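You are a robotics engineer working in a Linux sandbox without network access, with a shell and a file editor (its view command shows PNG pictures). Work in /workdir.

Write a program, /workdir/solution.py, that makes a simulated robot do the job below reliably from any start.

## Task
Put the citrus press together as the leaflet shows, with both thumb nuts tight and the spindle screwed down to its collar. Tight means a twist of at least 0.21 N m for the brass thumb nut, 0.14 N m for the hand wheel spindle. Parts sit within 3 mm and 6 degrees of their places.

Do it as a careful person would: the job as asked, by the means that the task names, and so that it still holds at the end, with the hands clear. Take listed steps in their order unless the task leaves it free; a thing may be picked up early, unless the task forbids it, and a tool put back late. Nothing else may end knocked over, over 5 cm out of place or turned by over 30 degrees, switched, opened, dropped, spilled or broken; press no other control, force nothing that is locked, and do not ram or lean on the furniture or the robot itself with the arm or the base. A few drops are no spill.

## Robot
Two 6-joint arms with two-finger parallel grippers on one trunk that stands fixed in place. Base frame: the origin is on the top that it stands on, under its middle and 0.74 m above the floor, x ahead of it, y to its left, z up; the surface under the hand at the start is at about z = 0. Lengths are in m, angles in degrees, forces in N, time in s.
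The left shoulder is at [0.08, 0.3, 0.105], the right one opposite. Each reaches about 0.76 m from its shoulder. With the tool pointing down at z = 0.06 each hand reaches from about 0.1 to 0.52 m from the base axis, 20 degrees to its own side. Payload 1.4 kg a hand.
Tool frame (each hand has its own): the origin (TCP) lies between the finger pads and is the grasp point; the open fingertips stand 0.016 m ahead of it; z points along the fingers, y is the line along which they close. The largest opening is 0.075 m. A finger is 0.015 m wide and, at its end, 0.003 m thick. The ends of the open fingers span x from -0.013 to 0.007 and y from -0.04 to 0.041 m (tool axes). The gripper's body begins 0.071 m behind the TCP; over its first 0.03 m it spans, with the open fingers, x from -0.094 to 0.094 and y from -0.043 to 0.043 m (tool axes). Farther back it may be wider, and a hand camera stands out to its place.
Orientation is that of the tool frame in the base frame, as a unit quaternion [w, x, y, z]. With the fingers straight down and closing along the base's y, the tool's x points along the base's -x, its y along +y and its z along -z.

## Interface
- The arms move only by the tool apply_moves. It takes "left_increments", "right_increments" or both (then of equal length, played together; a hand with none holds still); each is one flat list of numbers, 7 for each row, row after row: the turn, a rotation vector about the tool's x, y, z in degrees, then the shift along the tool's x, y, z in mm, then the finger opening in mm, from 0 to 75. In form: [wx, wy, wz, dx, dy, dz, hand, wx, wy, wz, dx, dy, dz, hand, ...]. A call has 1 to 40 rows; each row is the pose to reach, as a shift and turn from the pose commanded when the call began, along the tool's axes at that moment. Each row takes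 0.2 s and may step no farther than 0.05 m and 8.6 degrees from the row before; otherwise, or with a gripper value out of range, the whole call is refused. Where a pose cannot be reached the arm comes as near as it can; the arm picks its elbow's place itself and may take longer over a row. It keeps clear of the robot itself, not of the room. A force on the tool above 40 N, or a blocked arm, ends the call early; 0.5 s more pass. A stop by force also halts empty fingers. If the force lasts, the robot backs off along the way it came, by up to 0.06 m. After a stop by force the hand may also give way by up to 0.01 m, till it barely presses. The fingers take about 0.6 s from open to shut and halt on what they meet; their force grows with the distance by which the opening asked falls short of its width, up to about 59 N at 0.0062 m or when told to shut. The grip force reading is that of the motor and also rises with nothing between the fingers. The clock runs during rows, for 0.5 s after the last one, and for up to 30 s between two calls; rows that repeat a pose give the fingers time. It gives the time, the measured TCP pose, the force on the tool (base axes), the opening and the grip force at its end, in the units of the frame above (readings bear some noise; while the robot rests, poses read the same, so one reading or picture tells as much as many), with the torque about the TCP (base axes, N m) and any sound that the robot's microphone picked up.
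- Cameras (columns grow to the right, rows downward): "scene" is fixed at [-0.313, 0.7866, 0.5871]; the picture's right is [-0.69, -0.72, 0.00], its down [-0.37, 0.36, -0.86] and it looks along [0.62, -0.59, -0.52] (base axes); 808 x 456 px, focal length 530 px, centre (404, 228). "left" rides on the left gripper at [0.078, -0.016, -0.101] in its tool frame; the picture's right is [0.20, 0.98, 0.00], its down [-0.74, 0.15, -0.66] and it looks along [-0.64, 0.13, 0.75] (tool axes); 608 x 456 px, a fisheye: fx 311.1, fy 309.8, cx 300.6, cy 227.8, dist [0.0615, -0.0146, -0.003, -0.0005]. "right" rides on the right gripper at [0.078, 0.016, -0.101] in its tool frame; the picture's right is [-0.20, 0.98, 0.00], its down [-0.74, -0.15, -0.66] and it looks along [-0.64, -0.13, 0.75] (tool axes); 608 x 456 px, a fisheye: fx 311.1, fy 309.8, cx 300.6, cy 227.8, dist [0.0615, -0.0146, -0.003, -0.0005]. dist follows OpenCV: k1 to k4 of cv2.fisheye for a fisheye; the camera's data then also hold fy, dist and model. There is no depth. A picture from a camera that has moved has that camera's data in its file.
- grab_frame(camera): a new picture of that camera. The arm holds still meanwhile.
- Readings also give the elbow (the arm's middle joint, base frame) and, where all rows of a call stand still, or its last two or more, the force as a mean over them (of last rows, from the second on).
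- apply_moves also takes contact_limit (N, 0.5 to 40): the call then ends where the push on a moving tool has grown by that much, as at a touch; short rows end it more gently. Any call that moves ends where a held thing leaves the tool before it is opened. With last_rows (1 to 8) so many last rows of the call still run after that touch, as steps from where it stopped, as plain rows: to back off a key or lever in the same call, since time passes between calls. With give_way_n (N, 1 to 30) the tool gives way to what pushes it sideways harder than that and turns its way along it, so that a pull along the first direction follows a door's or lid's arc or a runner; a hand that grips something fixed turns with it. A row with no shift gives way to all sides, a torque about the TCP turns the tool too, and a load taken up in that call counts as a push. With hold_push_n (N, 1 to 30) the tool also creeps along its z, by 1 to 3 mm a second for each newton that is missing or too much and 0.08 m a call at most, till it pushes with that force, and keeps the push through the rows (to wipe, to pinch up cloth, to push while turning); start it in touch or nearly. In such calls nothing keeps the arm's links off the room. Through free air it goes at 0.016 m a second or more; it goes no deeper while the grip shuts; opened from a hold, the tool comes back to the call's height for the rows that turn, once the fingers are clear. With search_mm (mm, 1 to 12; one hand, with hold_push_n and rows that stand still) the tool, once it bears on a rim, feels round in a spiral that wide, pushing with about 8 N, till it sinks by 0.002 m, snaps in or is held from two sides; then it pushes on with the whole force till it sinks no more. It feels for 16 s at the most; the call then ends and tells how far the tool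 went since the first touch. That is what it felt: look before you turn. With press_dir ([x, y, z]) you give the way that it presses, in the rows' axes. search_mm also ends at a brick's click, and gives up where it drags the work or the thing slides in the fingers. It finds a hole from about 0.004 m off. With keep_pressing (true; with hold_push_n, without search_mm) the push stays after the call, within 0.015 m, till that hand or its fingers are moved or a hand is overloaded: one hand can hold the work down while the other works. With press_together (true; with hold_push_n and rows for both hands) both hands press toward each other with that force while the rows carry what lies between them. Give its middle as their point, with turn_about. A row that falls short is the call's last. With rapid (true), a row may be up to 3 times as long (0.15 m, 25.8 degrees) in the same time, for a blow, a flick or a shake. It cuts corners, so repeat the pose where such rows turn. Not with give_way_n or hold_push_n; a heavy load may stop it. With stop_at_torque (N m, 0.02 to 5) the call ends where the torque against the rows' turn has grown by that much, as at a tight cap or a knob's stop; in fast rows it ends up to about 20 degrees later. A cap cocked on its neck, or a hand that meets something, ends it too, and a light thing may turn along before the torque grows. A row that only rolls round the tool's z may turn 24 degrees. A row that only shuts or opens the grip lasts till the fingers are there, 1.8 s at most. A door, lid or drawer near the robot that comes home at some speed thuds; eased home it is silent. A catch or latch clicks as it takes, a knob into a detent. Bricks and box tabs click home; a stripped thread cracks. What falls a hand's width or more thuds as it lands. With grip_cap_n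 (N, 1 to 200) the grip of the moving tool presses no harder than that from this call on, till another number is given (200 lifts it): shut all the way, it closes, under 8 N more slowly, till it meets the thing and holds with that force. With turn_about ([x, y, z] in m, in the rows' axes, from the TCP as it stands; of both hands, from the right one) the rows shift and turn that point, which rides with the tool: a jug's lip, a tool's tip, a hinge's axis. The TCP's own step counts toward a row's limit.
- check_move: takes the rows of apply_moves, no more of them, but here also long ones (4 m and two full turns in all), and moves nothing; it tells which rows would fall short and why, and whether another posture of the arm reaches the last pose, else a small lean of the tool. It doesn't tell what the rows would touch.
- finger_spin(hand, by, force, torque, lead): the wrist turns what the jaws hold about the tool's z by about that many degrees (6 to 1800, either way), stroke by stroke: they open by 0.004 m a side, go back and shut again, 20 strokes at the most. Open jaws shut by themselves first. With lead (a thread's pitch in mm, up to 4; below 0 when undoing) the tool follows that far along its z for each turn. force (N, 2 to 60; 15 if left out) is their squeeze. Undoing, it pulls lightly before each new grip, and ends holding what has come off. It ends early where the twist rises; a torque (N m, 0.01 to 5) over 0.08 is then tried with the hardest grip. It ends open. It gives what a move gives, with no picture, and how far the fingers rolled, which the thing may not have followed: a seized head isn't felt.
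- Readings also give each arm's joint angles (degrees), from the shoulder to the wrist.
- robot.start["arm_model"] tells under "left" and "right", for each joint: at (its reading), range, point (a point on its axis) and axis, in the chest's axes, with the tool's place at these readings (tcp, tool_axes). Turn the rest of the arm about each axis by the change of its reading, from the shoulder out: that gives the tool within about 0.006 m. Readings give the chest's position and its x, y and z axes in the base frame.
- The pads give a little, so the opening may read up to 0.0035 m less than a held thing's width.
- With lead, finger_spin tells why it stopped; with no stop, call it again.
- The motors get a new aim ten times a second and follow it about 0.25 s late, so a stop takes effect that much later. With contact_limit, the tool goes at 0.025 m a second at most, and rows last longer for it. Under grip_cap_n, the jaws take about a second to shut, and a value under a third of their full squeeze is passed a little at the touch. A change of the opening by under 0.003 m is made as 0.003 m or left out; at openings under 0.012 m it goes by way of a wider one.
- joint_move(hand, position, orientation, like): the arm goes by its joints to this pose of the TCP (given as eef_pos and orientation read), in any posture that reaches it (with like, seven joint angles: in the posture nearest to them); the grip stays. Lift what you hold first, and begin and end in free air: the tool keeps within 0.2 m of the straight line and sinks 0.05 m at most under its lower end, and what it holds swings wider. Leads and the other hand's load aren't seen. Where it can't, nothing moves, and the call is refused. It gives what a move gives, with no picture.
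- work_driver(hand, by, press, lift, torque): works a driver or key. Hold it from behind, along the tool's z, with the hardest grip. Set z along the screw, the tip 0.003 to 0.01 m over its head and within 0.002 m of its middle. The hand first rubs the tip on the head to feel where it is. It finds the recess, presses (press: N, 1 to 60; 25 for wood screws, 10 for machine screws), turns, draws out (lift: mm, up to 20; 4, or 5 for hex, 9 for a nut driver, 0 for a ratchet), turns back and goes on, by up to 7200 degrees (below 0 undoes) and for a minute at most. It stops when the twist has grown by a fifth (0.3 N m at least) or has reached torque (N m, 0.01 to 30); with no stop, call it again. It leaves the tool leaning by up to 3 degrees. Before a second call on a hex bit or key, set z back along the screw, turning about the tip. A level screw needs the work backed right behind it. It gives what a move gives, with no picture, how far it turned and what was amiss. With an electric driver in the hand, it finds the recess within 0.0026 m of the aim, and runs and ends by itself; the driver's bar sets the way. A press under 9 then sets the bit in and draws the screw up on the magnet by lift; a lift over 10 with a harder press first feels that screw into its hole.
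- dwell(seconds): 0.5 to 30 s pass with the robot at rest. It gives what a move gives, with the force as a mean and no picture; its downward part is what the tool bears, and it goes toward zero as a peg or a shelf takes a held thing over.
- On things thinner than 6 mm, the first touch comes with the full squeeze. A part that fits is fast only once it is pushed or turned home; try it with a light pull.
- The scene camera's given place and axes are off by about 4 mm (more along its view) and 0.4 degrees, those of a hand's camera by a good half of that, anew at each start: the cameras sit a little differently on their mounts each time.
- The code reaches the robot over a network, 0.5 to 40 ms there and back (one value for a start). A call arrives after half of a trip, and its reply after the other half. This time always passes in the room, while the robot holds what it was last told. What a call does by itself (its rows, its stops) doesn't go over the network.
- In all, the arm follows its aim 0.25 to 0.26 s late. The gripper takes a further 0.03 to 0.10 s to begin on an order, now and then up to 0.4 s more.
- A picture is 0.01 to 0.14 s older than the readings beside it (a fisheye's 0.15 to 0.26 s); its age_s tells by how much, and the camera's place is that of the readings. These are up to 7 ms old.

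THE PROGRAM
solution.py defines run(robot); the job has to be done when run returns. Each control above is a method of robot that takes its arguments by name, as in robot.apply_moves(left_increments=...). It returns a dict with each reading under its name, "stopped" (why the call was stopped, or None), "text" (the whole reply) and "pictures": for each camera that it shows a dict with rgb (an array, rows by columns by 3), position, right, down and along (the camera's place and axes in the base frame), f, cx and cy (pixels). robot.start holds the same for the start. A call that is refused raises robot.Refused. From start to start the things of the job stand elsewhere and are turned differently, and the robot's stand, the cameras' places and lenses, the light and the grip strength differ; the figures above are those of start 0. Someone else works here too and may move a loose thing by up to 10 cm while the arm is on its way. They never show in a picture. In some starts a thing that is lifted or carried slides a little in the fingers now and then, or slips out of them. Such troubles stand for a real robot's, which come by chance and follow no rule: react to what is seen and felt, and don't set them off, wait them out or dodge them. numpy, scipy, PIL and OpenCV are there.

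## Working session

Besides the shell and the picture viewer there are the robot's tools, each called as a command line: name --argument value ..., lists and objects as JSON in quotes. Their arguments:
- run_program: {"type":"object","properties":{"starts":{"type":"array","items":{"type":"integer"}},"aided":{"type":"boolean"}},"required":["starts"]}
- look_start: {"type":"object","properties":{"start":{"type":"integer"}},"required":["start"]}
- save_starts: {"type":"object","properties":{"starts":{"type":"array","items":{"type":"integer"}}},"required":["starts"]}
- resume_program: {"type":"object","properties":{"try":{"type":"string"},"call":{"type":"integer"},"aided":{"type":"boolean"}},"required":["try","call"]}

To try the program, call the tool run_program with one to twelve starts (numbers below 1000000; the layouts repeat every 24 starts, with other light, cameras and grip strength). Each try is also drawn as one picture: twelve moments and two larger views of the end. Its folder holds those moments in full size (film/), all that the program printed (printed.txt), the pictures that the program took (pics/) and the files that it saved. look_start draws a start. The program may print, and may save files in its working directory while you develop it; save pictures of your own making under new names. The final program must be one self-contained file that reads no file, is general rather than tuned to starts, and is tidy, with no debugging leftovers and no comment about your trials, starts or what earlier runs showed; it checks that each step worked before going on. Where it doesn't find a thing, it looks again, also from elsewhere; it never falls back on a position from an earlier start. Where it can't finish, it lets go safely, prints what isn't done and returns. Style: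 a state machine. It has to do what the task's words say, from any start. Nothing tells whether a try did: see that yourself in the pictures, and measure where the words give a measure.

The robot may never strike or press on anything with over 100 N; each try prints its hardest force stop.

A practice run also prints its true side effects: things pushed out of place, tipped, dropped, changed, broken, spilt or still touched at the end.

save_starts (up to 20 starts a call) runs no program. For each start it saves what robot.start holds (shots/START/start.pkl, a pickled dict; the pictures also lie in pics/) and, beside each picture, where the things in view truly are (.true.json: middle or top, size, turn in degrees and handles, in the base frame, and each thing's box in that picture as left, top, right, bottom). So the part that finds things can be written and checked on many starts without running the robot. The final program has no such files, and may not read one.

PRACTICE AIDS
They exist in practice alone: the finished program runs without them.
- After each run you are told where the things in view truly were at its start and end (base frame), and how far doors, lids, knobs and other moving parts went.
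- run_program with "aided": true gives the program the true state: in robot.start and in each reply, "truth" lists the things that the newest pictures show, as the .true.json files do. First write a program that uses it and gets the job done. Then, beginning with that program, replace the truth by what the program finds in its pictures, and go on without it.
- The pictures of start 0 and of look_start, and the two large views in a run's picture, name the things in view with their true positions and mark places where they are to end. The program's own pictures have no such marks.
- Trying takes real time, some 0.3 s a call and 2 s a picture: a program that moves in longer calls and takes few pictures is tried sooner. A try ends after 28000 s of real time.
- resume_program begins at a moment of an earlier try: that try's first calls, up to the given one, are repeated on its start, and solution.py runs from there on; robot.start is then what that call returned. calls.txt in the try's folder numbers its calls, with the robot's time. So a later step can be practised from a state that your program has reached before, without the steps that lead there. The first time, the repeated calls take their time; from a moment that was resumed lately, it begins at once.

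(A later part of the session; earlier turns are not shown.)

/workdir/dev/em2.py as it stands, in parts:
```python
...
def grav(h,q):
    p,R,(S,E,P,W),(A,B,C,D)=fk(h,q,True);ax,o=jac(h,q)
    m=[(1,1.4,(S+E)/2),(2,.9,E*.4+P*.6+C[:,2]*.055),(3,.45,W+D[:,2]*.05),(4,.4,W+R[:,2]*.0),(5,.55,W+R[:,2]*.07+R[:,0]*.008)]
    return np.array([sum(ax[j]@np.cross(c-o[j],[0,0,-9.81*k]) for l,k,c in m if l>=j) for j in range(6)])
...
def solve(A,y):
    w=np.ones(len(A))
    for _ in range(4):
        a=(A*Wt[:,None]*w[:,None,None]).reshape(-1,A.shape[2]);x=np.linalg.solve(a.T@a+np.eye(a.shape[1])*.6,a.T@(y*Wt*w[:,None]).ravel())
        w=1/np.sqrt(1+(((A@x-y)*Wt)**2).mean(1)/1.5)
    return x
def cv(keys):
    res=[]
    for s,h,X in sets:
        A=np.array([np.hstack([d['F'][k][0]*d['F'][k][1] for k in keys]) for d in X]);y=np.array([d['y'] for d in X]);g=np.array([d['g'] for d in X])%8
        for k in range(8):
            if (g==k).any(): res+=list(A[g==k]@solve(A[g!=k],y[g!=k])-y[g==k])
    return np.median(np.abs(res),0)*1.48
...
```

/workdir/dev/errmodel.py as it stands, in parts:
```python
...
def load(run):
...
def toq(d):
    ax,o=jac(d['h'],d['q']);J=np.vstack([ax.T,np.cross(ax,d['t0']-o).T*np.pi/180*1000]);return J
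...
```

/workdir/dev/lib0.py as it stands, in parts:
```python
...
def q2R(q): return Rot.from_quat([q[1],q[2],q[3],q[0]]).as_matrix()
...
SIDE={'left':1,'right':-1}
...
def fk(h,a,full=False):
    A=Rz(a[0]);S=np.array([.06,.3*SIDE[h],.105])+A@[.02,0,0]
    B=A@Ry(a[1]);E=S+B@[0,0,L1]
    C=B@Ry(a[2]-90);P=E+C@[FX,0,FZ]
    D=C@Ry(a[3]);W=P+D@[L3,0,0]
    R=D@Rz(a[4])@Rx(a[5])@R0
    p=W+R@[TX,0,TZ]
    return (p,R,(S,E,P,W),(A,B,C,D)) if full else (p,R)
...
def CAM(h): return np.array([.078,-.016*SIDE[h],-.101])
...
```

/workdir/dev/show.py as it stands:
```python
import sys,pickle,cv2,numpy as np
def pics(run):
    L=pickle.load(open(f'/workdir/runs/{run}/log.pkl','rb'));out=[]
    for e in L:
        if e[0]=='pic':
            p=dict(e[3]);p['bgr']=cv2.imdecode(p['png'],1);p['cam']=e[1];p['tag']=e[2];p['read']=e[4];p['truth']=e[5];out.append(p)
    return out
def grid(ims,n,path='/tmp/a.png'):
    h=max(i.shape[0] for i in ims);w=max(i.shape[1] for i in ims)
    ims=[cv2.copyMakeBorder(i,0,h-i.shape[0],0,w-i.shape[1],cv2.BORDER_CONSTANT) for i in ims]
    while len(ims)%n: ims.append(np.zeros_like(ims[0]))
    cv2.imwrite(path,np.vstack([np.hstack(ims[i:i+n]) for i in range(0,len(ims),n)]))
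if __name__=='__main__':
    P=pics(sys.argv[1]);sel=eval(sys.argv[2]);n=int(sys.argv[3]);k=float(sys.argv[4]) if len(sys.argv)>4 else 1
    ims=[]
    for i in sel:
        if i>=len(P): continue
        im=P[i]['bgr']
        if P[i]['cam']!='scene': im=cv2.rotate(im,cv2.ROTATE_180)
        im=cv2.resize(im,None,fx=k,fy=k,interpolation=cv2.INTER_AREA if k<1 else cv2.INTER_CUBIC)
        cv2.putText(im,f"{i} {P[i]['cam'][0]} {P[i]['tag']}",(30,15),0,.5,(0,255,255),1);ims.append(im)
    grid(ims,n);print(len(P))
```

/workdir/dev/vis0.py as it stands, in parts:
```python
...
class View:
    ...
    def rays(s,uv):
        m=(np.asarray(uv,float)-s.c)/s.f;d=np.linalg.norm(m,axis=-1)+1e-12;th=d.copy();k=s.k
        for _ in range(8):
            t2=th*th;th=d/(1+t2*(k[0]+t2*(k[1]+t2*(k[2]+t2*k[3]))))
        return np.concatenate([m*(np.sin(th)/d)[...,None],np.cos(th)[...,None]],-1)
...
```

```bash
cd /workdir/dev && cat > /tmp/k.py <<'E'
import sys;sys.path.insert(0,'/workdir/dev')
from lib0 import *
np.set_printoptions(precision=2,linewidth=250,formatter={'float':lambda x:'%5.2f'%x})
L=pickle.load(open('/workdir/runs/010_start2/log.pkl','rb'))
for h in SIDE:
  tags=[]
  for e in L:
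    if e[0] not in tags and e[0] not in('move','off'): tags.append(e[0])
  for t in tags:
    E=[e for e in L if e[0]==t and e[1]==h];d=np.array([e[3]-e[4] for e in E]);dp=np.array([fk(h,e[3])[0]-fk(h,e[4])[0] for e in E])*1000
    print(h[0],'%6s'%t,'mean',d.mean(0),'sd',d.std(0),'pos',dp.mean(0),dp.std(0))
E
python3 /tmp/k.py
```

```text
l   goto mean [ 0.11 -0.53  0.89 -0.39 -0.16  0.20] sd [ 0.24  0.59  0.58  0.66  0.47  0.32] pos [-1.04  0.46 -1.04] [ 3.33  2.11  2.37]
l      A mean [ 0.12 -0.14  0.34 -0.03 -0.15  0.06] sd [ 0.19  0.25  0.44  0.22  0.21  0.12] pos [-0.70  0.29 -1.08] [ 0.71  0.66  0.87]
l     A2 mean [-0.04 -0.05  0.13  0.11 -0.09  0.05] sd [ 0.23  0.27  0.44  0.23  0.20  0.21] pos [-0.54 -0.55 -0.83] [ 0.79  1.09  1.34]
l      B mean [ 0.09 -0.20  0.40 -0.01 -0.11  0.07] sd [ 0.09  0.21  0.27  0.26  0.14  0.07] pos [-0.98  0.25 -1.16] [ 0.68  0.43  0.59]
l     B2 mean [ 0.03 -0.03 -0.01  0.02 -0.08  0.05] sd [ 0.12  0.13  0.29  0.31  0.20  0.14] pos [-0.23 -0.05  0.22] [ 0.68  0.53  1.15]
l      C mean [ 0.12 -0.25  0.45 -0.06 -0.14  0.08] sd [ 0.19  0.19  0.42  0.25  0.19  0.17] pos [-1.03  0.22 -1.01] [ 0.55  0.55  1.00]
l     C2 mean [ 0.04  0.01 -0.04  0.08 -0.03  0.02] sd [ 0.13  0.20  0.38  0.28  0.23  0.18] pos [-0.22  0.22 -0.14] [ 1.28  0.60  1.81]
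l      D mean [ 0.08 -0.12  0.27  0.06 -0.13  0.08] sd [ 0.18  0.25  0.35  0.12  0.22  0.12] pos [-0.84  0.04 -0.93] [ 0.91  0.67  1.00]
l     D2 mean [-0.00 -0.09  0.19 -0.13  0.04 -0.06] sd [ 0.17  0.32  0.53  0.28  0.31  0.15] pos [-0.04  0.20 -0.40] [ 1.27  0.52  1.18]
l     S0 mean [ 0.08 -0.26  0.43 -0.08 -0.08  0.06] sd [ 0.11  0.23  0.24  0.16  0.14  0.10] pos [-1.01  0.24 -0.81] [ 0.78  0.81  1.34]
l     S1 mean [ 0.04 -0.20  0.31 -0.03 -0.04  0.04] sd [ 0.18  0.21  0.32  0.17  0.19  0.16] pos [-0.86  0.15 -0.58] [ 0.67  0.81  0.96]
l     S2 mean [ 0.06 -0.13  0.19  0.10 -0.11  0.07] sd [ 0.11  0.10  0.23  0.16  0.11  0.07] pos [-0.93  0.15 -0.69] [ 0.46  0.61  0.81]
l     S3 mean [ 0.08 -0.10  0.29 -0.03 -0.13  0.07] sd [ 0.07  0.13  0.26  0.19  0.14  0.09] pos [-0.48  0.16 -0.99] [ 0.61  0.43  0.89]
l  down1 mean [ 0.12  0.17 -0.16  0.46 -0.22  0.07] sd [ 0.17  0.20  0.45  0.20  0.18  0.09] pos [-0.82  0.16 -1.22] [ 0.62  0.55  1.76]
l  down2 mean [ 0.07  0.36 -0.14  0.59 -0.17  0.04] sd [ 0.14  0.22  0.41  0.26  0.22  0.12] pos [-0.51 -0.02 -2.79] [ 0.68  0.42  1.48]
l  down3 mean [ 0.08  0.35 -0.01  0.57 -0.18  0.05] sd [ 0.13  0.22  0.31  0.14  0.21  0.11] pos [-0.51 -0.05 -3.42] [ 0.75  0.30  1.07]
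l  down4 mean [ 0.09  0.31 -0.02  0.56 -0.19  0.03] sd [ 0.11  0.20  0.28  0.16  0.22  0.13] pos [-0.64 -0.01 -3.10] [ 0.80  0.34  1.17]
l  down5 mean [ 0.09  0.38 -0.11  0.61 -0.18  0.06] sd [ 0.08  0.19  0.16  0.14  0.18  0.10] pos [-0.46  0.10 -3.16] [ 0.72  0.37  1.09]
l  down6 mean [ 0.09  0.37 -0.12  0.66 -0.14  0.03] sd [ 0.09  0.22  0.24  0.19  0.20  0.10] pos [-0.65  0.12 -3.20] [ 0.57  0.31  0.74]
r   goto mean [-0.04  0.09  0.14 -0.08  0.05 -0.00] sd [ 0.25  0.47  0.54  0.72  0.54  0.53] pos [ 0.73 -0.04 -1.14] [ 1.87  1.59  2.30]
r      A mean [-0.10  0.02  0.05  0.14  0.10 -0.05] sd [ 0.19  0.19  0.24  0.16  0.20  0.14] pos [-0.36 -0.20 -0.83] [ 0.61  0.77  0.59]
r     A2 mean [ 0.02  0.01  0.11 -0.07 -0.04  0.00] sd [ 0.19  0.20  0.25  0.22  0.25  0.23] pos [ 0.15 -0.12 -0.47] [ 0.82  0.50  0.70]
r      B mean [ 0.06  0.09 -0.09  0.14 -0.08  0.04] sd [ 0.15  0.22  0.26  0.16  0.13  0.10] pos [-0.01  0.17 -0.31] [ 0.75  0.61  0.75]
r     B2 mean [-0.10  0.07 -0.00  0.09  0.17 -0.06] sd [ 0.21  0.24  0.22  0.15  0.19  0.22] pos [-0.05 -0.14 -0.59] [ 0.78  0.89  0.88]
r      C mean [-0.05  0.12 -0.04  0.24  0.08  0.01] sd [ 0.13  0.21  0.26  0.20  0.14  0.13] pos [-0.31 -0.07 -0.98] [ 0.66  0.56  0.80]
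r     C2 mean [ 0.05 -0.04  0.08 -0.08  0.03  0.02] sd [ 0.16  0.28  0.44  0.33  0.20  0.16] pos [ 0.03  0.23 -0.07] [ 1.15  0.64  1.37]
r      D mean [-0.10  0.13 -0.07  0.21  0.14 -0.07] sd [ 0.12  0.20  0.29  0.22  0.13  0.19] pos [-0.20 -0.21 -0.80] [ 0.75  0.64  0.73]
r     D2 mean [ 0.02 -0.11  0.13 -0.02  0.00  0.03] sd [ 0.18  0.25  0.36  0.33  0.22  0.22] pos [-0.36  0.20 -0.13] [ 0.80  0.72  0.88]
r     S0 mean [-0.11  0.18 -0.10  0.20  0.10 -0.04] sd [ 0.18  0.21  0.47  0.28  0.16  0.15] pos [ 0.11 -0.22 -1.00] [ 0.74  1.01  1.15]
r     S1 mean [-0.02  0.03 -0.10  0.06  0.07 -0.03] sd [ 0.16  0.25  0.46  0.29  0.13  0.10] pos [ 0.01  0.10  0.02] [ 0.52  0.76  0.80]
r     S2 mean [-0.08  0.09 -0.01  0.09  0.09 -0.04] sd [ 0.14  0.23  0.36  0.23  0.15  0.11] pos [ 0.06 -0.16 -0.72] [ 0.73  0.48  0.67]
r     S3 mean [-0.03 -0.02  0.05  0.02  0.12  0.05] sd [ 0.09  0.10  0.15  0.11  0.18  0.09] pos [-0.14  0.18 -0.29] [ 0.22  0.41  0.58]
r  down1 mean [-0.11  0.43 -0.59  0.57  0.09 -0.05] sd [ 0.14  0.22  0.34  0.20  0.17  0.11] pos [ 0.07 -0.34 -0.33] [ 0.69  0.58  1.07]
r  down2 mean [-0.06  0.62 -0.53  0.73  0.07 -0.02] sd [ 0.14  0.23  0.31  0.23  0.15  0.14] pos [ 0.26 -0.15 -2.06] [ 0.62  0.60  0.88]
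r  down3 mean [-0.05  0.64 -0.54  0.77  0.06 -0.03] sd [ 0.14  0.24  0.29  0.21  0.17  0.10] pos [ 0.21 -0.13 -2.19] [ 0.83  0.61  0.84]
r  down4 mean [-0.04  0.74 -0.70  0.85  0.05 -0.02] sd [ 0.11  0.25  0.31  0.24  0.17  0.14] pos [ 0.37 -0.06 -1.95] [ 0.80  0.49  1.03]
r  down5 mean [-0.06  0.67 -0.54  0.74  0.10 -0.03] sd [ 0.11  0.18  0.24  0.19  0.12  0.14] pos [ 0.38 -0.10 -2.19] [ 0.53  0.56  0.89]
r  down6 mean [-0.02  0.69 -0.56  0.71  0.04 -0.01] sd [ 0.16  0.19  0.22  0.16  0.18  0.12] pos [ 0.61  0.05 -2.11] [ 0.53  0.69  0.84]
```

```bash
cd /workdir/dev
python3 - <<'E'
from show import *
P=pics('004_start0');Q=pics('006_start0')
def crop(p,x,y,w,h,k):
    im=cv2.rotate(p['bgr'],cv2.ROTATE_180)[y:y+h,x:x+w];return cv2.resize(im,None,fx=k,fy=k,interpolation=cv2.INTER_CUBIC)
print([(i,p['tag']) for i,p in enumerate(P)][17:21],[(i,p['tag']) for i,p in enumerate(Q)])
ims=[crop(P[i],230,255,220,190,2.3) for i in(18,19,20)]+[crop(Q[i],230,280,200,170,2.5) for i in(18,19,20)]
grid(ims,3)
E
```

```text
[(17, 'hand wheel spindle'), (18, 'hand wheel spindle'), (19, 'hand wheel spindle'), (20, 'press funnel')] [(0, 'grip'), (1, 'grip'), (2, 'grip'), (3, 'grip'), (4, 'g0'), (5, 'grip'), (6, 'g75'), (7, 'g60'), (8, 'g45'), (9, 'g30'), (10, 'g15'), (11, 'g0'), (12, 'g75'), (13, 'g60'), (14, 'g45'), (15, 'g30'), (16, 'g15'), (17, 'g0'), (18, 'post'), (19, 'post'), (20, 'post'), (21, 'post')]
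```

View /tmp/a.png

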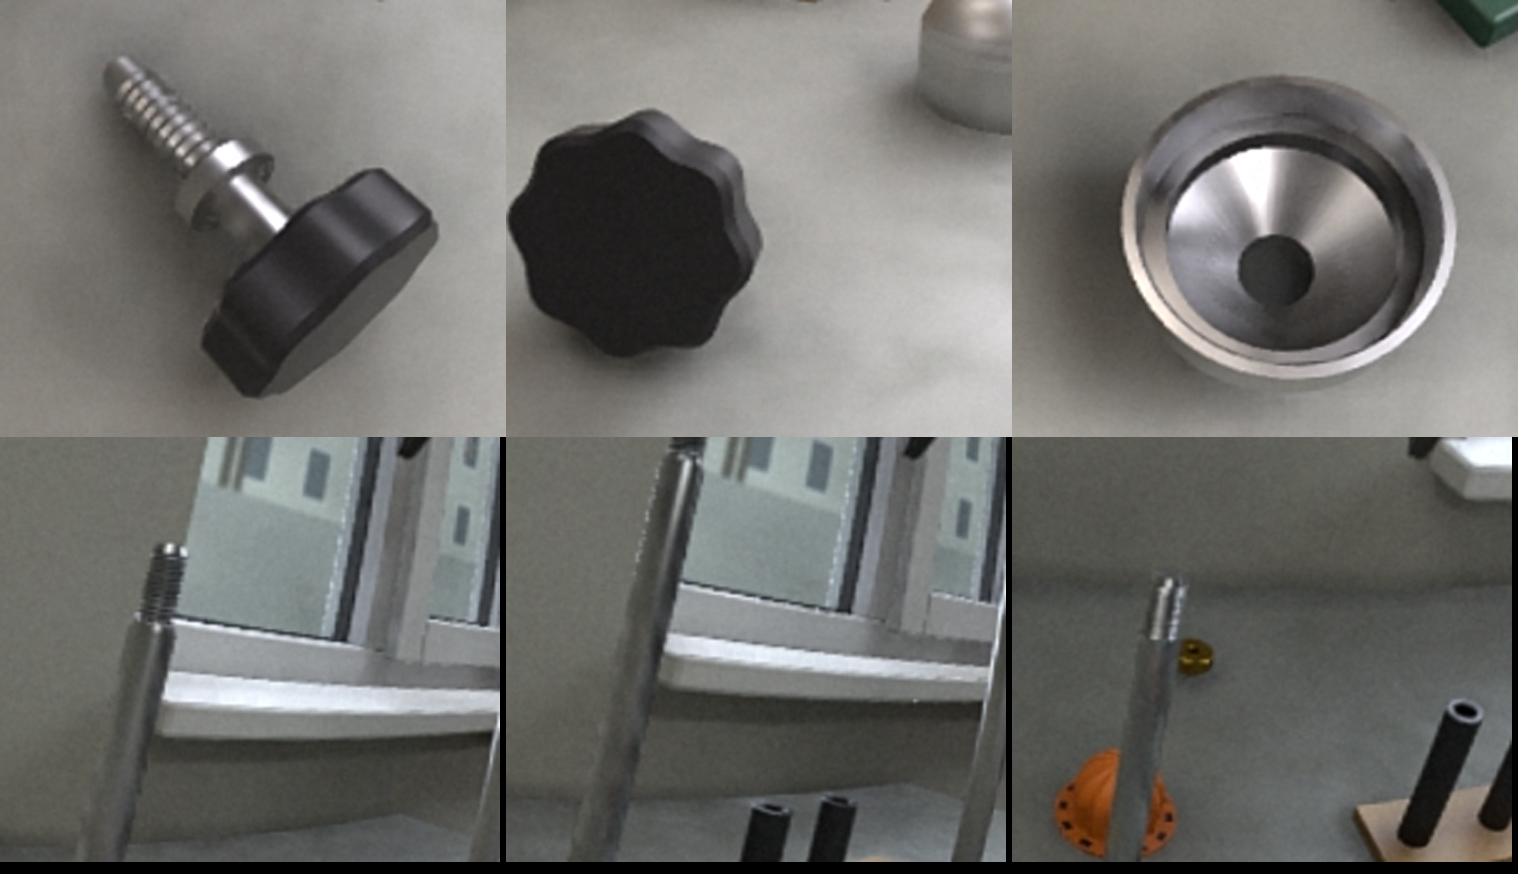

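```bash
cd /workdir/dev && cat errmodel.py | head -20; cat > em4.py <<'E'
from em2 import *
np.set_printoptions(precision=2,linewidth=250,formatter={'float':lambda x:'%5.2f'%x})
for s,h,X in sets:
    for d in X: d['J']=toq(d);d['gr']=grav(d['h'],d['q']);d['F']['base']=(d['F']['base'][0],3.)
def put(kp,t0):
    for s,h,X in sets:
        for d in X:
            tau=d['gr']+kp*np.radians(d['q']-d['qc']);d['F']['tq']=(d['J']*tau,.3);d['F']['bl']=(d['J']*np.tanh(tau/t0),.3)
print(cv(['off','cam','base','dir','grav','gsign']))
for kp in([80,80,80,10,10,10],[80,80,80,40,10,10],[80,80,80,5,5,5],[80,80,80,20,20,20]):
  for t0 in(.03,.1,.3,np.array([.3,.3,.3,.05,.05,.05]),np.array([.6,.6,.6,.1,.1,.1])):
    put(np.array(kp),t0);print(kp,t0,cv(['off','cam','base','tq','bl']))
put(np.array([80,80,80,10,10,10]),.1)
keys=['off','cam','base','tq','bl'];out=[]
for s,h,X in sets:
    A=np.array([np.hstack([d['F'][k][0]*d['F'][k][1] for k in keys]) for d in X]);y=np.array([d['y'] for d in X]);x=solve(A,y).reshape(-1,6)
    print(s,h[0],x[3]*.3,x[4]*.3);out.append(x[3:]*.3)
print(np.mean(out,0),np.std(out,0))
E
python3 em4.py
```

```text
import sys
from vis0 import *;from show import *
from scipy.optimize import least_squares
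def load(run):
    L=pickle.load(open(f'/workdir/runs/{run}/log.pkl','rb'));C=pickle.load(open(f'/workdir/runs/{run}/cams.pkl','rb'));out=[];k=0;cmd={}
    for e in L:
        if e[0]=='move': cmd[e[1]]=(e[2],e[3])
        if e[0]=='pic':
            c=C[k];k+=1
            if c is None: continue
            h=e[1];pic=e[3];r=e[4]
            R=np.array([pic['right'],pic['down'],pic['along']]).T;u,_,v=np.linalg.svd(R);R=u@v
            p,Rt=np.array(r[h+'_eef_pos']),q2R(r[h+'_orientation'])
            out.append(dict(c,h=h,tag=e[2],R0=R,t0=np.array(pic['position']),p=p,Rt=Rt,q=ik(h,p,Rt),qc=ik(h,*cmd[h]),i=k-1,run=run,F=r[h+'_force'],T=r[h+'_ft_torque']))
    return out
def jac(h,q):
    p,R,(S,E,P,W),(A,B,C,D)=fk(h,q,True);y=A[:,1]
    ax=np.array([[0,0,1],y,y,y,D[:,2],R[:,2]]);o=np.array([[.06,.3*SIDE[h],0],S,E,P,W,W]);return ax,o
def toq(d):
    ax,o=jac(d['h'],d['q']);J=np.vstack([ax.T,np.cross(ax,d['t0']-o).T*np.pi/180*1000]);return J
[ 0.11  0.12  0.15  0.58  0.60  0.57]
[80, 80, 80, 10, 10, 10] 0.03 [ 0.11  0.12  0.15  0.62  0.59  0.54]
[80, 80, 80, 10, 10, 10] 0.1 [ 0.11  0.12  0.15  0.64  0.57  0.54]
[80, 80, 80, 10, 10, 10] 0.3 [ 0.11  0.12  0.15  0.62  0.57  0.54]
[80, 80, 80, 10, 10, 10] [ 0.30  0.30  0.30  0.05  0.05  0.05] [ 0.11  0.12  0.14  0.62  0.56  0.55]
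[80, 80, 80, 10, 10, 10] [ 0.60  0.60  0.60  0.10  0.10  0.10] [ 0.11  0.12  0.15  0.64  0.55  0.56]
[80, 80, 80, 40, 10, 10] 0.03 [ 0.12  0.13  0.15  0.60  0.61  0.58]
[80, 80, 80, 40, 10, 10] 0.1 [ 0.12  0.13  0.15  0.62  0.60  0.58]
[80, 80, 80, 40, 10, 10] 0.3 [ 0.12  0.13  0.15  0.61  0.60  0.59]
[80, 80, 80, 40, 10, 10] [ 0.30  0.30  0.30  0.05  0.05  0.05] [ 0.12  0.13  0.15  0.61  0.60  0.58]
[80, 80, 80, 40, 10, 10] [ 0.60  0.60  0.60  0.10  0.10  0.10] [ 0.12  0.13  0.15  0.65  0.60  0.61]
[80, 80, 80, 5, 5, 5] 0.03 [ 0.10  0.12  0.14  0.60  0.58  0.53]
[80, 80, 80, 5, 5, 5] 0.1 [ 0.10  0.12  0.13  0.62  0.57  0.55]
[80, 80, 80, 5, 5, 5] 0.3 [ 0.11  0.12  0.14  0.61  0.55  0.56]
[80, 80, 80, 5, 5, 5] [ 0.30  0.30  0.30  0.05  0.05  0.05] [ 0.11  0.12  0.14  0.60  0.55  0.56]
[80, 80, 80, 5, 5, 5] [ 0.60  0.60  0.60  0.10  0.10  0.10] [ 0.10  0.12  0.14  0.61  0.56  0.56]
[80, 80, 80, 20, 20, 20] 0.03 [ 0.11  0.12  0.16  0.62  0.59  0.57]
[80, 80, 80, 20, 20, 20] 0.1 [ 0.11  0.12  0.16  0.63  0.58  0.57]
[80, 80, 80, 20, 20, 20] 0.3 [ 0.12  0.12  0.16  0.61  0.58  0.56]
[80, 80, 80, 20, 20, 20] [ 0.30  0.30  0.30  0.05  0.05  0.05] [ 0.12  0.12  0.16  0.62  0.60  0.58]
[80, 80, 80, 20, 20, 20] [ 0.60  0.60  0.60  0.10  0.10  0.10] [ 0.11  0.12  0.16  0.62  0.57  0.59]
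0 l [ 0.05  0.03  0.05  0.31  0.17  0.02] [ 0.10  0.00  0.00  0.00  0.17  0.07]
0 r [ 0.07  0.04  0.03  0.08  0.09  0.01] [ 0.10 -0.00  0.00 -0.07  0.12  0.07]
2 l [ 0.08  0.05  0.05  0.31  0.06  0.03] [ 0.02  0.14 -0.01 -0.10  0.23  0.12]
2 r [-0.00  0.05 -0.00  0.22 -0.06  0.02] [ 0.11  0.05  0.01  0.14  0.13  0.03]
26 l [ 0.11  0.03  0.04  0.17  0.09  0.01] [ 0.10  0.15 -0.01  0.20  0.20  0.12]
26 r [-0.05  0.05  0.05  0.20  0.07 -0.02] [ 0.13  0.08  0.01 -0.06  0.15  0.04]
7 l [-0.06  0.04  0.05  0.10  0.14  0.13] [ 0.17  0.14 -0.00  0.26  0.10  0.13]
7 r [ 0.23  0.05  0.06  0.31  0.14  0.02] [ 0.02 -0.01  0.00  0.18  0.24  0.08]
13 l [ 0.15  0.06  0.03  0.41  0.08  0.06] [ 0.07  0.14  0.01  0.14  0.22  0.10]
13 r [ 0.14  0.07 -0.01  0.27  0.19  0.02] [ 0.05 -0.01  0.01 -0.04  0.15  0.01]
22 l [ 0.14  0.03  0.03  0.25  0.12  0.06] [ 0.03  0.01  0.00  0.09  0.14  0.07]
22 r [ 0.04  0.04  0.01  0.28  0.15  0.02] [ 0.15  0.01 -0.00 -0.11  0.14  0.03]
[[ 0.08  0.05  0.03  0.24  0.10  0.03]
 [ 0.09  0.06  0.00  0.05  0.17  0.07]] [[ 0.08  0.01  0.02  0.09  0.06  0.04]
 [ 0.05  0.06  0.01  0.12  0.04  0.04]]
```

```bash
cd /workdir/dev && python3 - <<'E'
from show import *
Q=pics('006_start0');ims=[]
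for i in(12,17):
    im=Q[i]['bgr'][170:456,60:560];im=(255*(im/255.)**.55).astype(np.uint8);im=cv2.resize(im,None,fx=2.6,fy=2.6,interpolation=cv2.INTER_CUBIC)
    for x in range(100,560,50): cv2.putText(im,str(x),(int((x-60)*2.6)-12,12),0,.45,(0,0,255),1)
    for y in range(200,456,25):
        cv2.putText(im,str(y),(0,int((y-170)*2.6)+4),0,.45,(0,0,255),1)
        for x in range(100,560,25): cv2.circle(im,(int((x-60+.5)*2.6),int((y-170+.5)*2.6)),1,(0,0,255),-1)
    ims.append(im);print(Q[i]['read']['right_opening'])
grid(ims,1)
ims=[]
for i in(0,1,2,3,4,5):
    im=cv2.rotate(Q[i]['bgr'],cv2.ROTATE_180)[256:456,100:520];im=(255*(im/255.)**.55).astype(np.uint8);ims.append(cv2.resize(im,None,fx=1.8,fy=1.8,interpolation=cv2.INTER_CUBIC))
grid(ims,2,'/tmp/b.png')
E
```

```text
0.075
0.0
```

View /tmp/a.png

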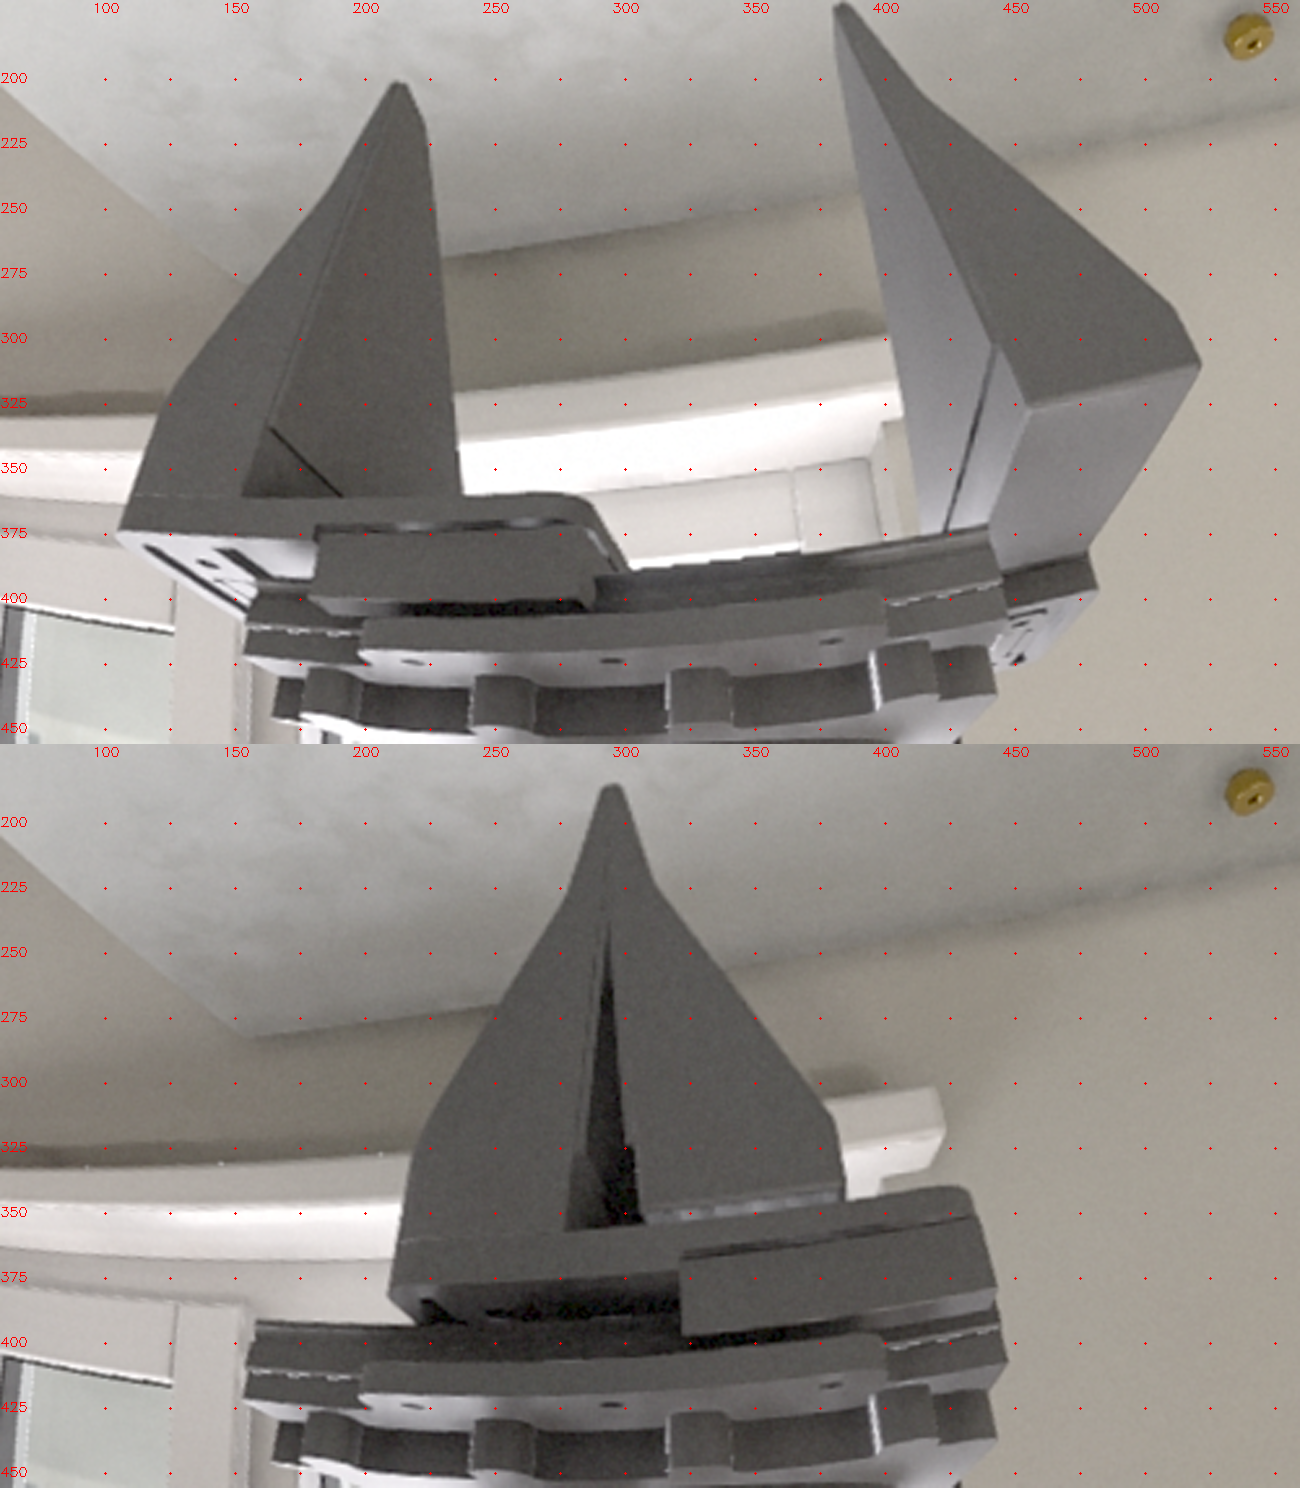

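View /tmp/b.png

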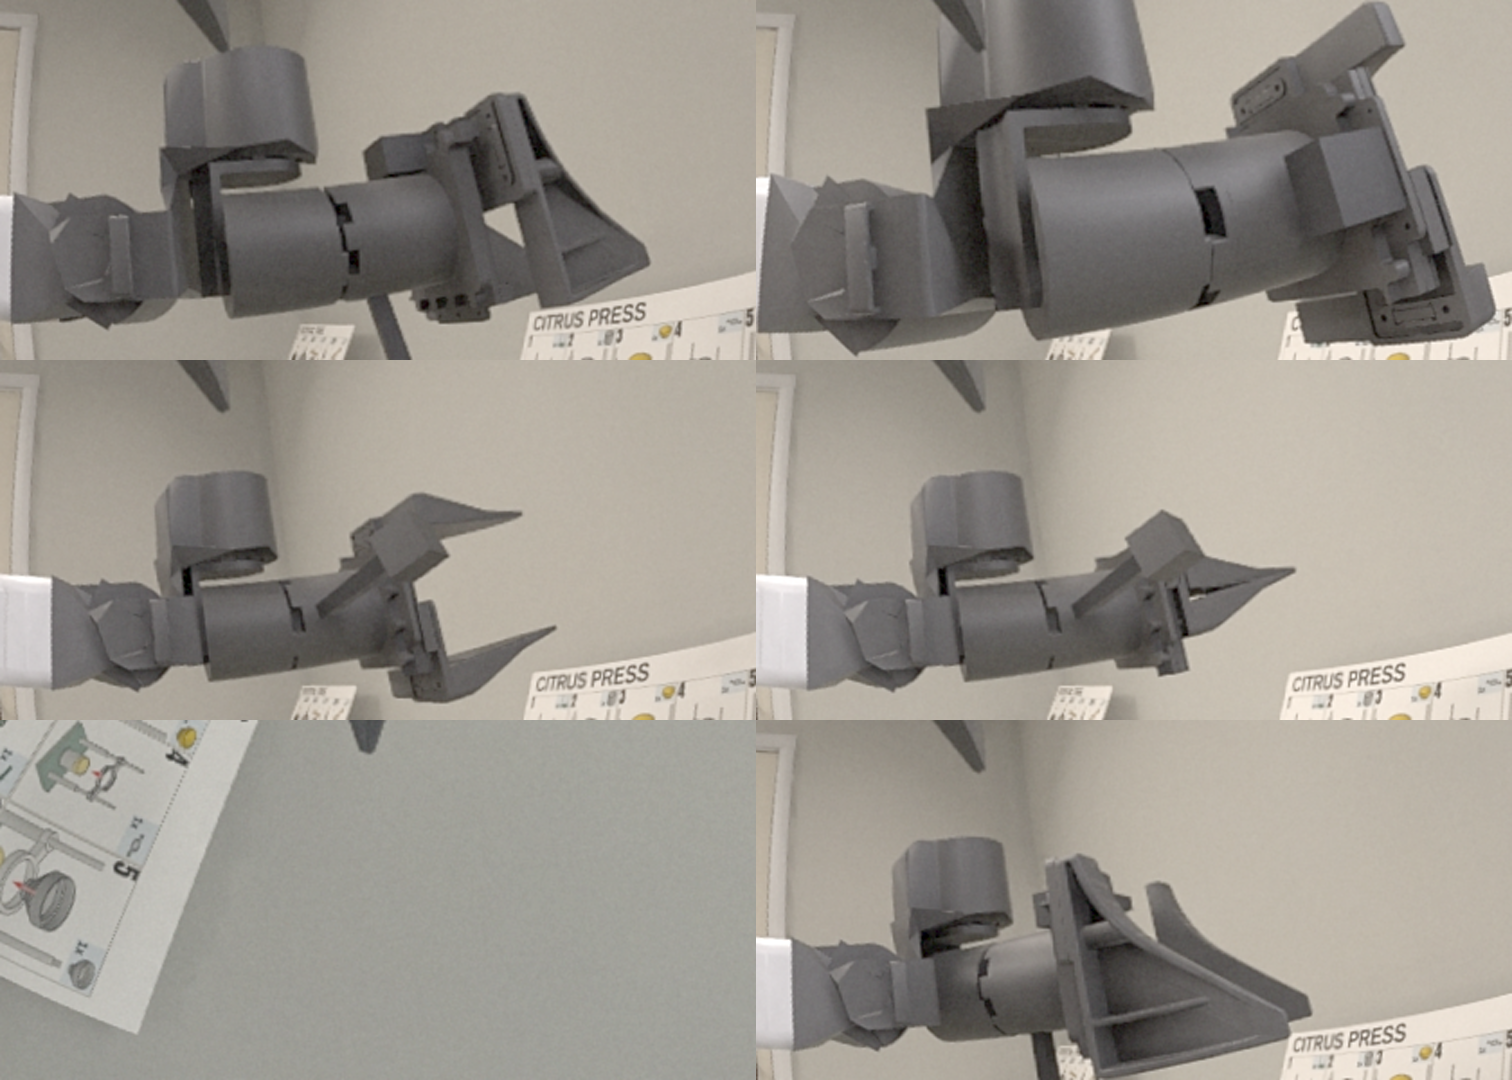

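```bash
cd /workdir/dev && python3 - <<'E'
from vis0 import *;from show import *
Q=pics('006_start0')
np.set_printoptions(precision=1)
for h,i in(('left',6),('right',12)):
    v=View(Q[i]);Rt=q2R(v.read[h+'_orientation']);pt=np.array(v.read[h+'_eef_pos']);Rc=Rt.T@v.R;tc=Rt.T@(v.t-pt)*1000
    print(h,np.round(Rc,4).tolist(),np.round(tc,2).tolist())
def tri(a,b,s):
    da,db=Rc@v.rays(np.array(a,float)),Rc@v.rays(np.array(b,float))
    t=np.linalg.lstsq(np.c_[da,-db],np.array([0,s*37.5,0]),rcond=None)[0];P=tc+db*t[1];return P,np.linalg.norm(da*t[0]-db*t[1]-[0,s*37.5,0])
for a,b in[((384,171),(297,185)),((413,206),(311,223)),((511,288),(381,314)),((521,310),(385,340)),((455,326),(307,349))]: print('+',*tri(a,b,1))
for a,b in[((213,201),(292,186)),((187,242),(277,229)),((127,317),(221,318)),((105,373),(209,382)),((285,360),(430,340)),((182,375),(321,367))]: print('-',*tri(a,b,-1))
for uv,y in[((380,173),37.5),((381,190),37.5),((390,240),38),((400,300),39),((412,375),40),((216,202),-37.5),((223,215),-37.5),((228,270),-38),((237,358),-40)]:
    d=Rc@v.rays(np.array(uv,float));print(uv,tc+d*(y-tc[1])/d[1])
for uv in[(300,389),(440,372),(152,420),(444,395),(165,445),(443,435),(478,382)]:
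    d=Rc@v.rays(np.array(uv,float));print(uv,[tc+d*(z-tc[2])/d[2] for z in(-60,-71)])
E
```

```text
left [[0.2029, -0.7397, -0.6416], [0.9792, 0.1531, 0.133], [-0.0002, -0.6552, 0.7554]] [77.02, -17.82, -100.69]
right [[-0.2015, -0.7385, -0.6435], [0.9795, -0.1517, -0.1326], [0.0003, -0.657, 0.7539]] [78.55, 16.38, -101.08]
+ [ 7.2  0.1 10.9] 0.01572580487686139
+ [  6.6   5.4 -15. ] 0.443374120819238
+ [  7.3  23.2 -57. ] 0.39956719119997175
+ [  7.   23.  -64.7] 0.6920317103492967
+ [  7.8   3.4 -64.9] 0.31474903205100424
- [ 5.8 -2.5 12.9] 0.22998286298690324
- [  5.9  -7.5 -14.6] 0.4245888068246984
- [  3.3 -24.3 -49.9] 2.1090207424541068
- [  5.6 -23.2 -71.9] 1.174859846324228
- [  4.8  34.5 -65.6] 0.3803144950571434
- [  7.9   6.8 -70.2] 0.6460817964721783
(380, 173) [ 0.3 37.5 20.5]
(381, 190) [-9.4 37.5 20.5]
(390, 240) [-27.5  38.    4.2]
(400, 300) [-49.4  39.  -15.8]
(412, 375) [-70.2  40.  -46.6]
(216, 202) [  6.5 -37.5  10.2]
(223, 215) [ -2.1 -37.5  11.2]
(228, 270) [-19.6 -38.   -8. ]
(237, 358) [-48.2 -40.  -38.4]
(300, 389) [array([-34.7,  -7.2, -60. ]), array([ -4.4,  -0.9, -71. ])]
(440, 372) [array([-36. ,  45.1, -60. ]), array([ -5.3,  37.4, -71. ])]
(152, 420) [array([ -93.4, -113. ,  -60. ]), array([-47.3, -78.4, -71. ])]
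(444, 395) [array([-68.5,  52.5, -60. ]), array([-29.1,  42.8, -71. ])]
(165, 445) [array([-191. , -165.9,  -60. ]), array([-118.9, -117.1,  -71. ])]
(443, 435) [array([-186.8,   73.8,  -60. ]), array([-115.8,   58.4,  -71. ])]
(478, 382) [array([-59.7,  66.8, -60. ]), array([-22.7,  53.3, -71. ])]
```

```bash
cd /workdir/dev && python3 - <<'E'
from vis0 import *;from show import *
np.set_printoptions(precision=2)
for h in SIDE:
  o=[]
  for s in range(24):
    d=pickle.load(open(f'../shots/{s}/start.pkl','rb'));p=d['pictures'][h];R=np.array([p['right'],p['down'],p['along']]).T
    Rt=q2R(d[h+'_orientation']);o.append(np.r_[Rt.T@(np.array(p['position'])-d[h+'_eef_pos'])*1000,(Rt.T@R).ravel()*100,p['f'],p['cx'],p['cy'],p['dist'][0]*100])
  print(np.mean(o,0),'\n',np.std(o,0))
  for run in('007_start0','007_start2','006_start0'):
    o=[]
    for p in pics(run):
        if p['cam']==h:
            d=p['read'];Rt=q2R(d[h+'_orientation']);o.append(Rt.T@(np.array(p['position'])-d[h+'_eef_pos'])*1000)
    print(run,np.median(o,0),np.std(o,0),np.abs(o-np.median(o,0)).max(0))
print(d.keys())
E
```

```text
[  78.44  -16.96 -100.62   20.29  -73.85  -64.29   97.92   15.33   13.3     0.04  -65.66   75.43  311.1   300.6   227.8     6.15] 
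 [1.24 0.88 0.2  0.09 0.08 0.09 0.02 0.08 0.12 0.12 0.08 0.07 0.   0.   0.   0.  ]
007_start0 [ 77.18 -17.23 -99.72] [0.96 0.96 0.58] [2.51 2.96 1.27]
007_start2 [ 77.31 -15.98 -99.97] [0.28 0.67 0.34] [1.07 1.48 0.91]
006_start0 [  77.15  -17.82 -100.56] [0.87 0.6  0.79] [3.01 1.41 1.95]
[  78.38   16.25 -101.06  -20.26  -73.87  -64.28   97.93  -15.31  -13.26   -0.04  -65.64   75.44  311.1   300.6   227.8     6.15] 
 [0.32 0.4  0.23 0.11 0.11 0.12 0.02 0.1  0.12 0.12 0.12 0.1  0.   0.   0.   0.  ]
007_start0 [  78.01   16.51 -101.16] [0.29 0.36 0.19] [0.61 0.8  0.55]
007_start2 [  78.13   16.22 -101.04] [0.22 0.26 0.14] [0.68 0.55 0.34]
006_start0 [  78.42   16.38 -101.11] [0.7  0.32 0.11] [1.6  0.67 0.29]
dict_keys(['stopped', 'time_s', 'left_eef_pos', 'left_orientation', 'left_force', 'left_mean force', 'left_ft_torque', 'left_opening', 'left_gripper_force', 'left_joint angles', 'left_elbow', 'right_eef_pos', 'right_orientation', 'right_force', 'right_mean force', 'right_ft_torque', 'right_opening', 'right_gripper_force', 'right_joint angles', 'right_elbow', "right joints allow a turn about the tool's z of", 'chest position', 'chest axes'])
```

```bash
cd /workdir/dev && cat > em5.py <<'E'
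from em2 import *
np.set_printoptions(precision=2,linewidth=250,formatter={'float':lambda x:'%5.2f'%x})
for s,h,X in sets:
    for d in X:
        d['J']=toq(d);d['gr']=grav(d['h'],d['q']);d['F']['base']=(d['F']['base'][0],3.)
        tau=d['gr']+np.array([80,80,80,10,10,10])*np.radians(d['q']-d['qc']);d['F']['tq']=(d['J']*tau,.3);d['F']['bl']=(d['J']*np.tanh(tau/.1),.3)
K=['off','cam','base','tq','bl'];print(cv(K))
for s,h,X in sets:
    e=np.array([d['t0']*1000-(d['p']+d['Rt']@CAM(h))*1000 for d in X]);y=np.array([d['y'] for d in X])
    print(s,h,'given-fk mean',e.mean(0),'sd',e.std(0),'rot err',y[:,:3].mean(0))
    if s==0:
        for d,k in list(zip(X,e))[:12]: print('   ',k,d['Rt'].T@k,d['y'][:3],d['Rt'].T@d['y'][:3],d['y'][3:])
    for d,k in zip(X,e): d['y'][3:]+=k
print(cv(K))
E
python3 em5.py
```

```text
[ 0.11  0.12  0.15  0.64  0.57  0.54]
0 left given-fk mean [ 0.70 -2.03 -0.35] sd [ 0.25  0.20  0.19] rot err [-0.61  1.46  0.07]
    [ 0.45 -2.17 -0.43] [-1.13 -1.22  1.52] [-0.73  1.55 -0.28] [ 1.41  0.65 -0.77] [-4.18  2.35  0.22]
    [ 0.40 -2.00 -0.09] [-1.49 -0.44  1.32] [-1.62  1.05 -0.16] [ 1.37 -1.05 -0.87] [-3.73  1.00 -1.17]
    [ 1.12 -1.63 -0.13] [-0.55 -1.75  0.76] [ 0.04  2.32  0.51] [-0.65  2.27 -0.25] [-2.87  2.68 -2.34]
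    [ 0.92 -1.99 -0.62] [-0.09 -2.10  0.87] [ 0.10  2.28  0.90] [-0.89  2.26 -0.38] [-1.52  3.47 -2.59]
    [ 0.90 -2.23 -0.56] [ 0.01 -2.30  0.93] [-0.01  2.28  0.49] [-0.62  2.22 -0.28] [-3.08  2.78 -2.11]
    [ 0.72 -2.16 -0.11] [-1.76 -1.05  0.99] [-1.03  1.51  0.17] [ 1.55  0.37 -0.90] [-3.41  1.99 -0.87]
    [ 0.88 -1.97 -0.22] [-0.24 -1.91  1.00] [ 0.21  2.22 -0.27] [-0.11  2.24  0.13] [-2.23  5.67 -2.79]
    [ 0.39 -2.14 -0.57] [-1.02  0.11  2.00] [-2.39  0.39  0.90] [ 0.16 -2.41 -0.93] [-3.06  1.25 -0.53]
    [ 0.54 -2.15 -0.48] [-1.16  0.26  1.93] [-2.38  0.41  1.23] [ 0.02 -2.49 -1.09] [-2.87  1.77 -0.79]
    [ 0.29 -1.80 -0.16] [-1.06  0.03  1.49] [-2.39  0.43  0.90] [ 0.16 -2.42 -0.92] [-3.05  0.35 -0.32]
    [ 0.98 -2.15 -0.32] [-0.58 -2.20  0.72] [-1.84  0.83 -0.34] [ 1.63  0.86 -0.89] [-2.09  2.95  1.03]
    [ 1.15 -1.84 -0.39] [-1.05 -1.38  1.36] [ 0.58  2.18  0.08] [ 0.24  2.25 -0.03] [-3.78  4.17 -2.39]
0 right given-fk mean [-0.58 -0.05  0.12] sd [ 0.28  0.22  0.19] rot err [ 2.37 -2.02 -0.29]
    [-0.56 -0.23  0.19] [ 0.12  0.51 -0.36] [ 2.03 -2.79 -0.52] [ 2.30 -2.43 -1.01] [-6.31  5.28 -0.39]
    [-0.37 -0.05  0.12] [ 0.12  0.26 -0.26] [ 3.13 -1.87 -0.24] [-0.28 -3.63  0.39] [-10.14  8.87  0.16]
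    [-0.59 -0.13  0.26] [-0.22  0.59 -0.19] [ 2.98 -0.90 -0.50] [ 1.92 -2.45 -0.51] [-10.55  8.43 -2.51]
    [-1.02  0.33  0.39] [-0.29  1.11 -0.01] [ 0.92 -3.17 -0.36] [ 1.46 -1.58 -2.53] [-4.45  2.52  1.17]
    [-0.41  0.00  0.16] [-0.06  0.42 -0.11] [ 0.90 -3.14 -0.03] [ 1.12 -1.48 -2.69] [-4.67  3.34  1.01]
    [-0.33 -0.03  0.34] [-0.24  0.35 -0.22] [ 0.85 -3.22 -0.39] [ 1.54 -1.52 -2.57] [-4.48  2.83  2.51]
    [-0.74 -0.14  0.24] [-0.28  0.73 -0.14] [ 0.64 -3.33 -0.02] [ 1.69  0.06 -2.94] [-3.30  1.05 -0.38]
    [-0.25  0.18  0.43] [-0.22  0.33 -0.35] [ 2.39 -2.47 -0.35] [ 0.41 -3.44 -0.07] [-6.08  5.20 -2.41]
    [-0.73 -0.15 -0.05] [-0.05  0.74 -0.06] [-0.10 -3.40  0.01] [ 1.78  0.71 -2.81] [-2.43  0.69  1.65]
    [-1.06 -0.23  0.07] [ 0.15  1.07 -0.12] [ 1.86 -2.76 -0.52] [ 2.74 -1.78 -0.80] [-6.55  4.43 -1.74]
    [-0.65 -0.21 -0.01] [ 0.18  0.66 -0.08] [ 1.88 -2.79 -0.53] [ 2.79 -1.80 -0.74] [-6.42  4.78 -1.13]
    [-0.13 -0.16 -0.01] [ 0.15 -0.13 -0.07] [ 2.06 -2.55 -0.54] [-1.11 -2.92  1.12] [-5.67  8.12 -0.02]
2 left given-fk mean [ 0.92 -0.99 -0.31] sd [ 0.18  0.18  0.18] rot err [-0.03 -3.81 -1.23]
2 right given-fk mean [-0.28 -0.16 -0.02] sd [ 0.18  0.23  0.14] rot err [ 1.29 -3.53  3.52]
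26 left given-fk mean [-1.03  0.76 -0.42] sd [ 0.22  0.24  0.17] rot err [-0.00 -3.58 -1.09]
26 right given-fk mean [ 0.14  0.49 -0.01] sd [ 0.19  0.22  0.18] rot err [ 0.29 -2.48  3.73]
7 left given-fk mean [-1.20 -0.49 -0.40] sd [ 0.20  0.20  0.16] rot err [ 1.51 -0.93 -1.63]
7 right given-fk mean [-0.13  0.52 -0.05] sd [ 0.27  0.19  0.21] rot err [-1.86  1.50 -0.84]
13 left given-fk mean [-0.70 -1.94 -0.32] sd [ 0.19  0.21  0.19] rot err [ 1.47  0.26  0.24]
13 right given-fk mean [-0.57  0.37  0.09] sd [ 0.18  0.21  0.19] rot err [ 1.95 -3.52 -0.07]
22 left given-fk mean [-1.55 -1.43 -0.32] sd [ 0.16  0.15  0.19] rot err [-0.26  2.00  0.28]
22 right given-fk mean [-0.49  0.49  0.15] sd [ 0.19  0.20  0.17] rot err [ 1.71 -1.26 -1.59]
[ 0.11  0.13  0.15  0.58  0.56  0.58]
```

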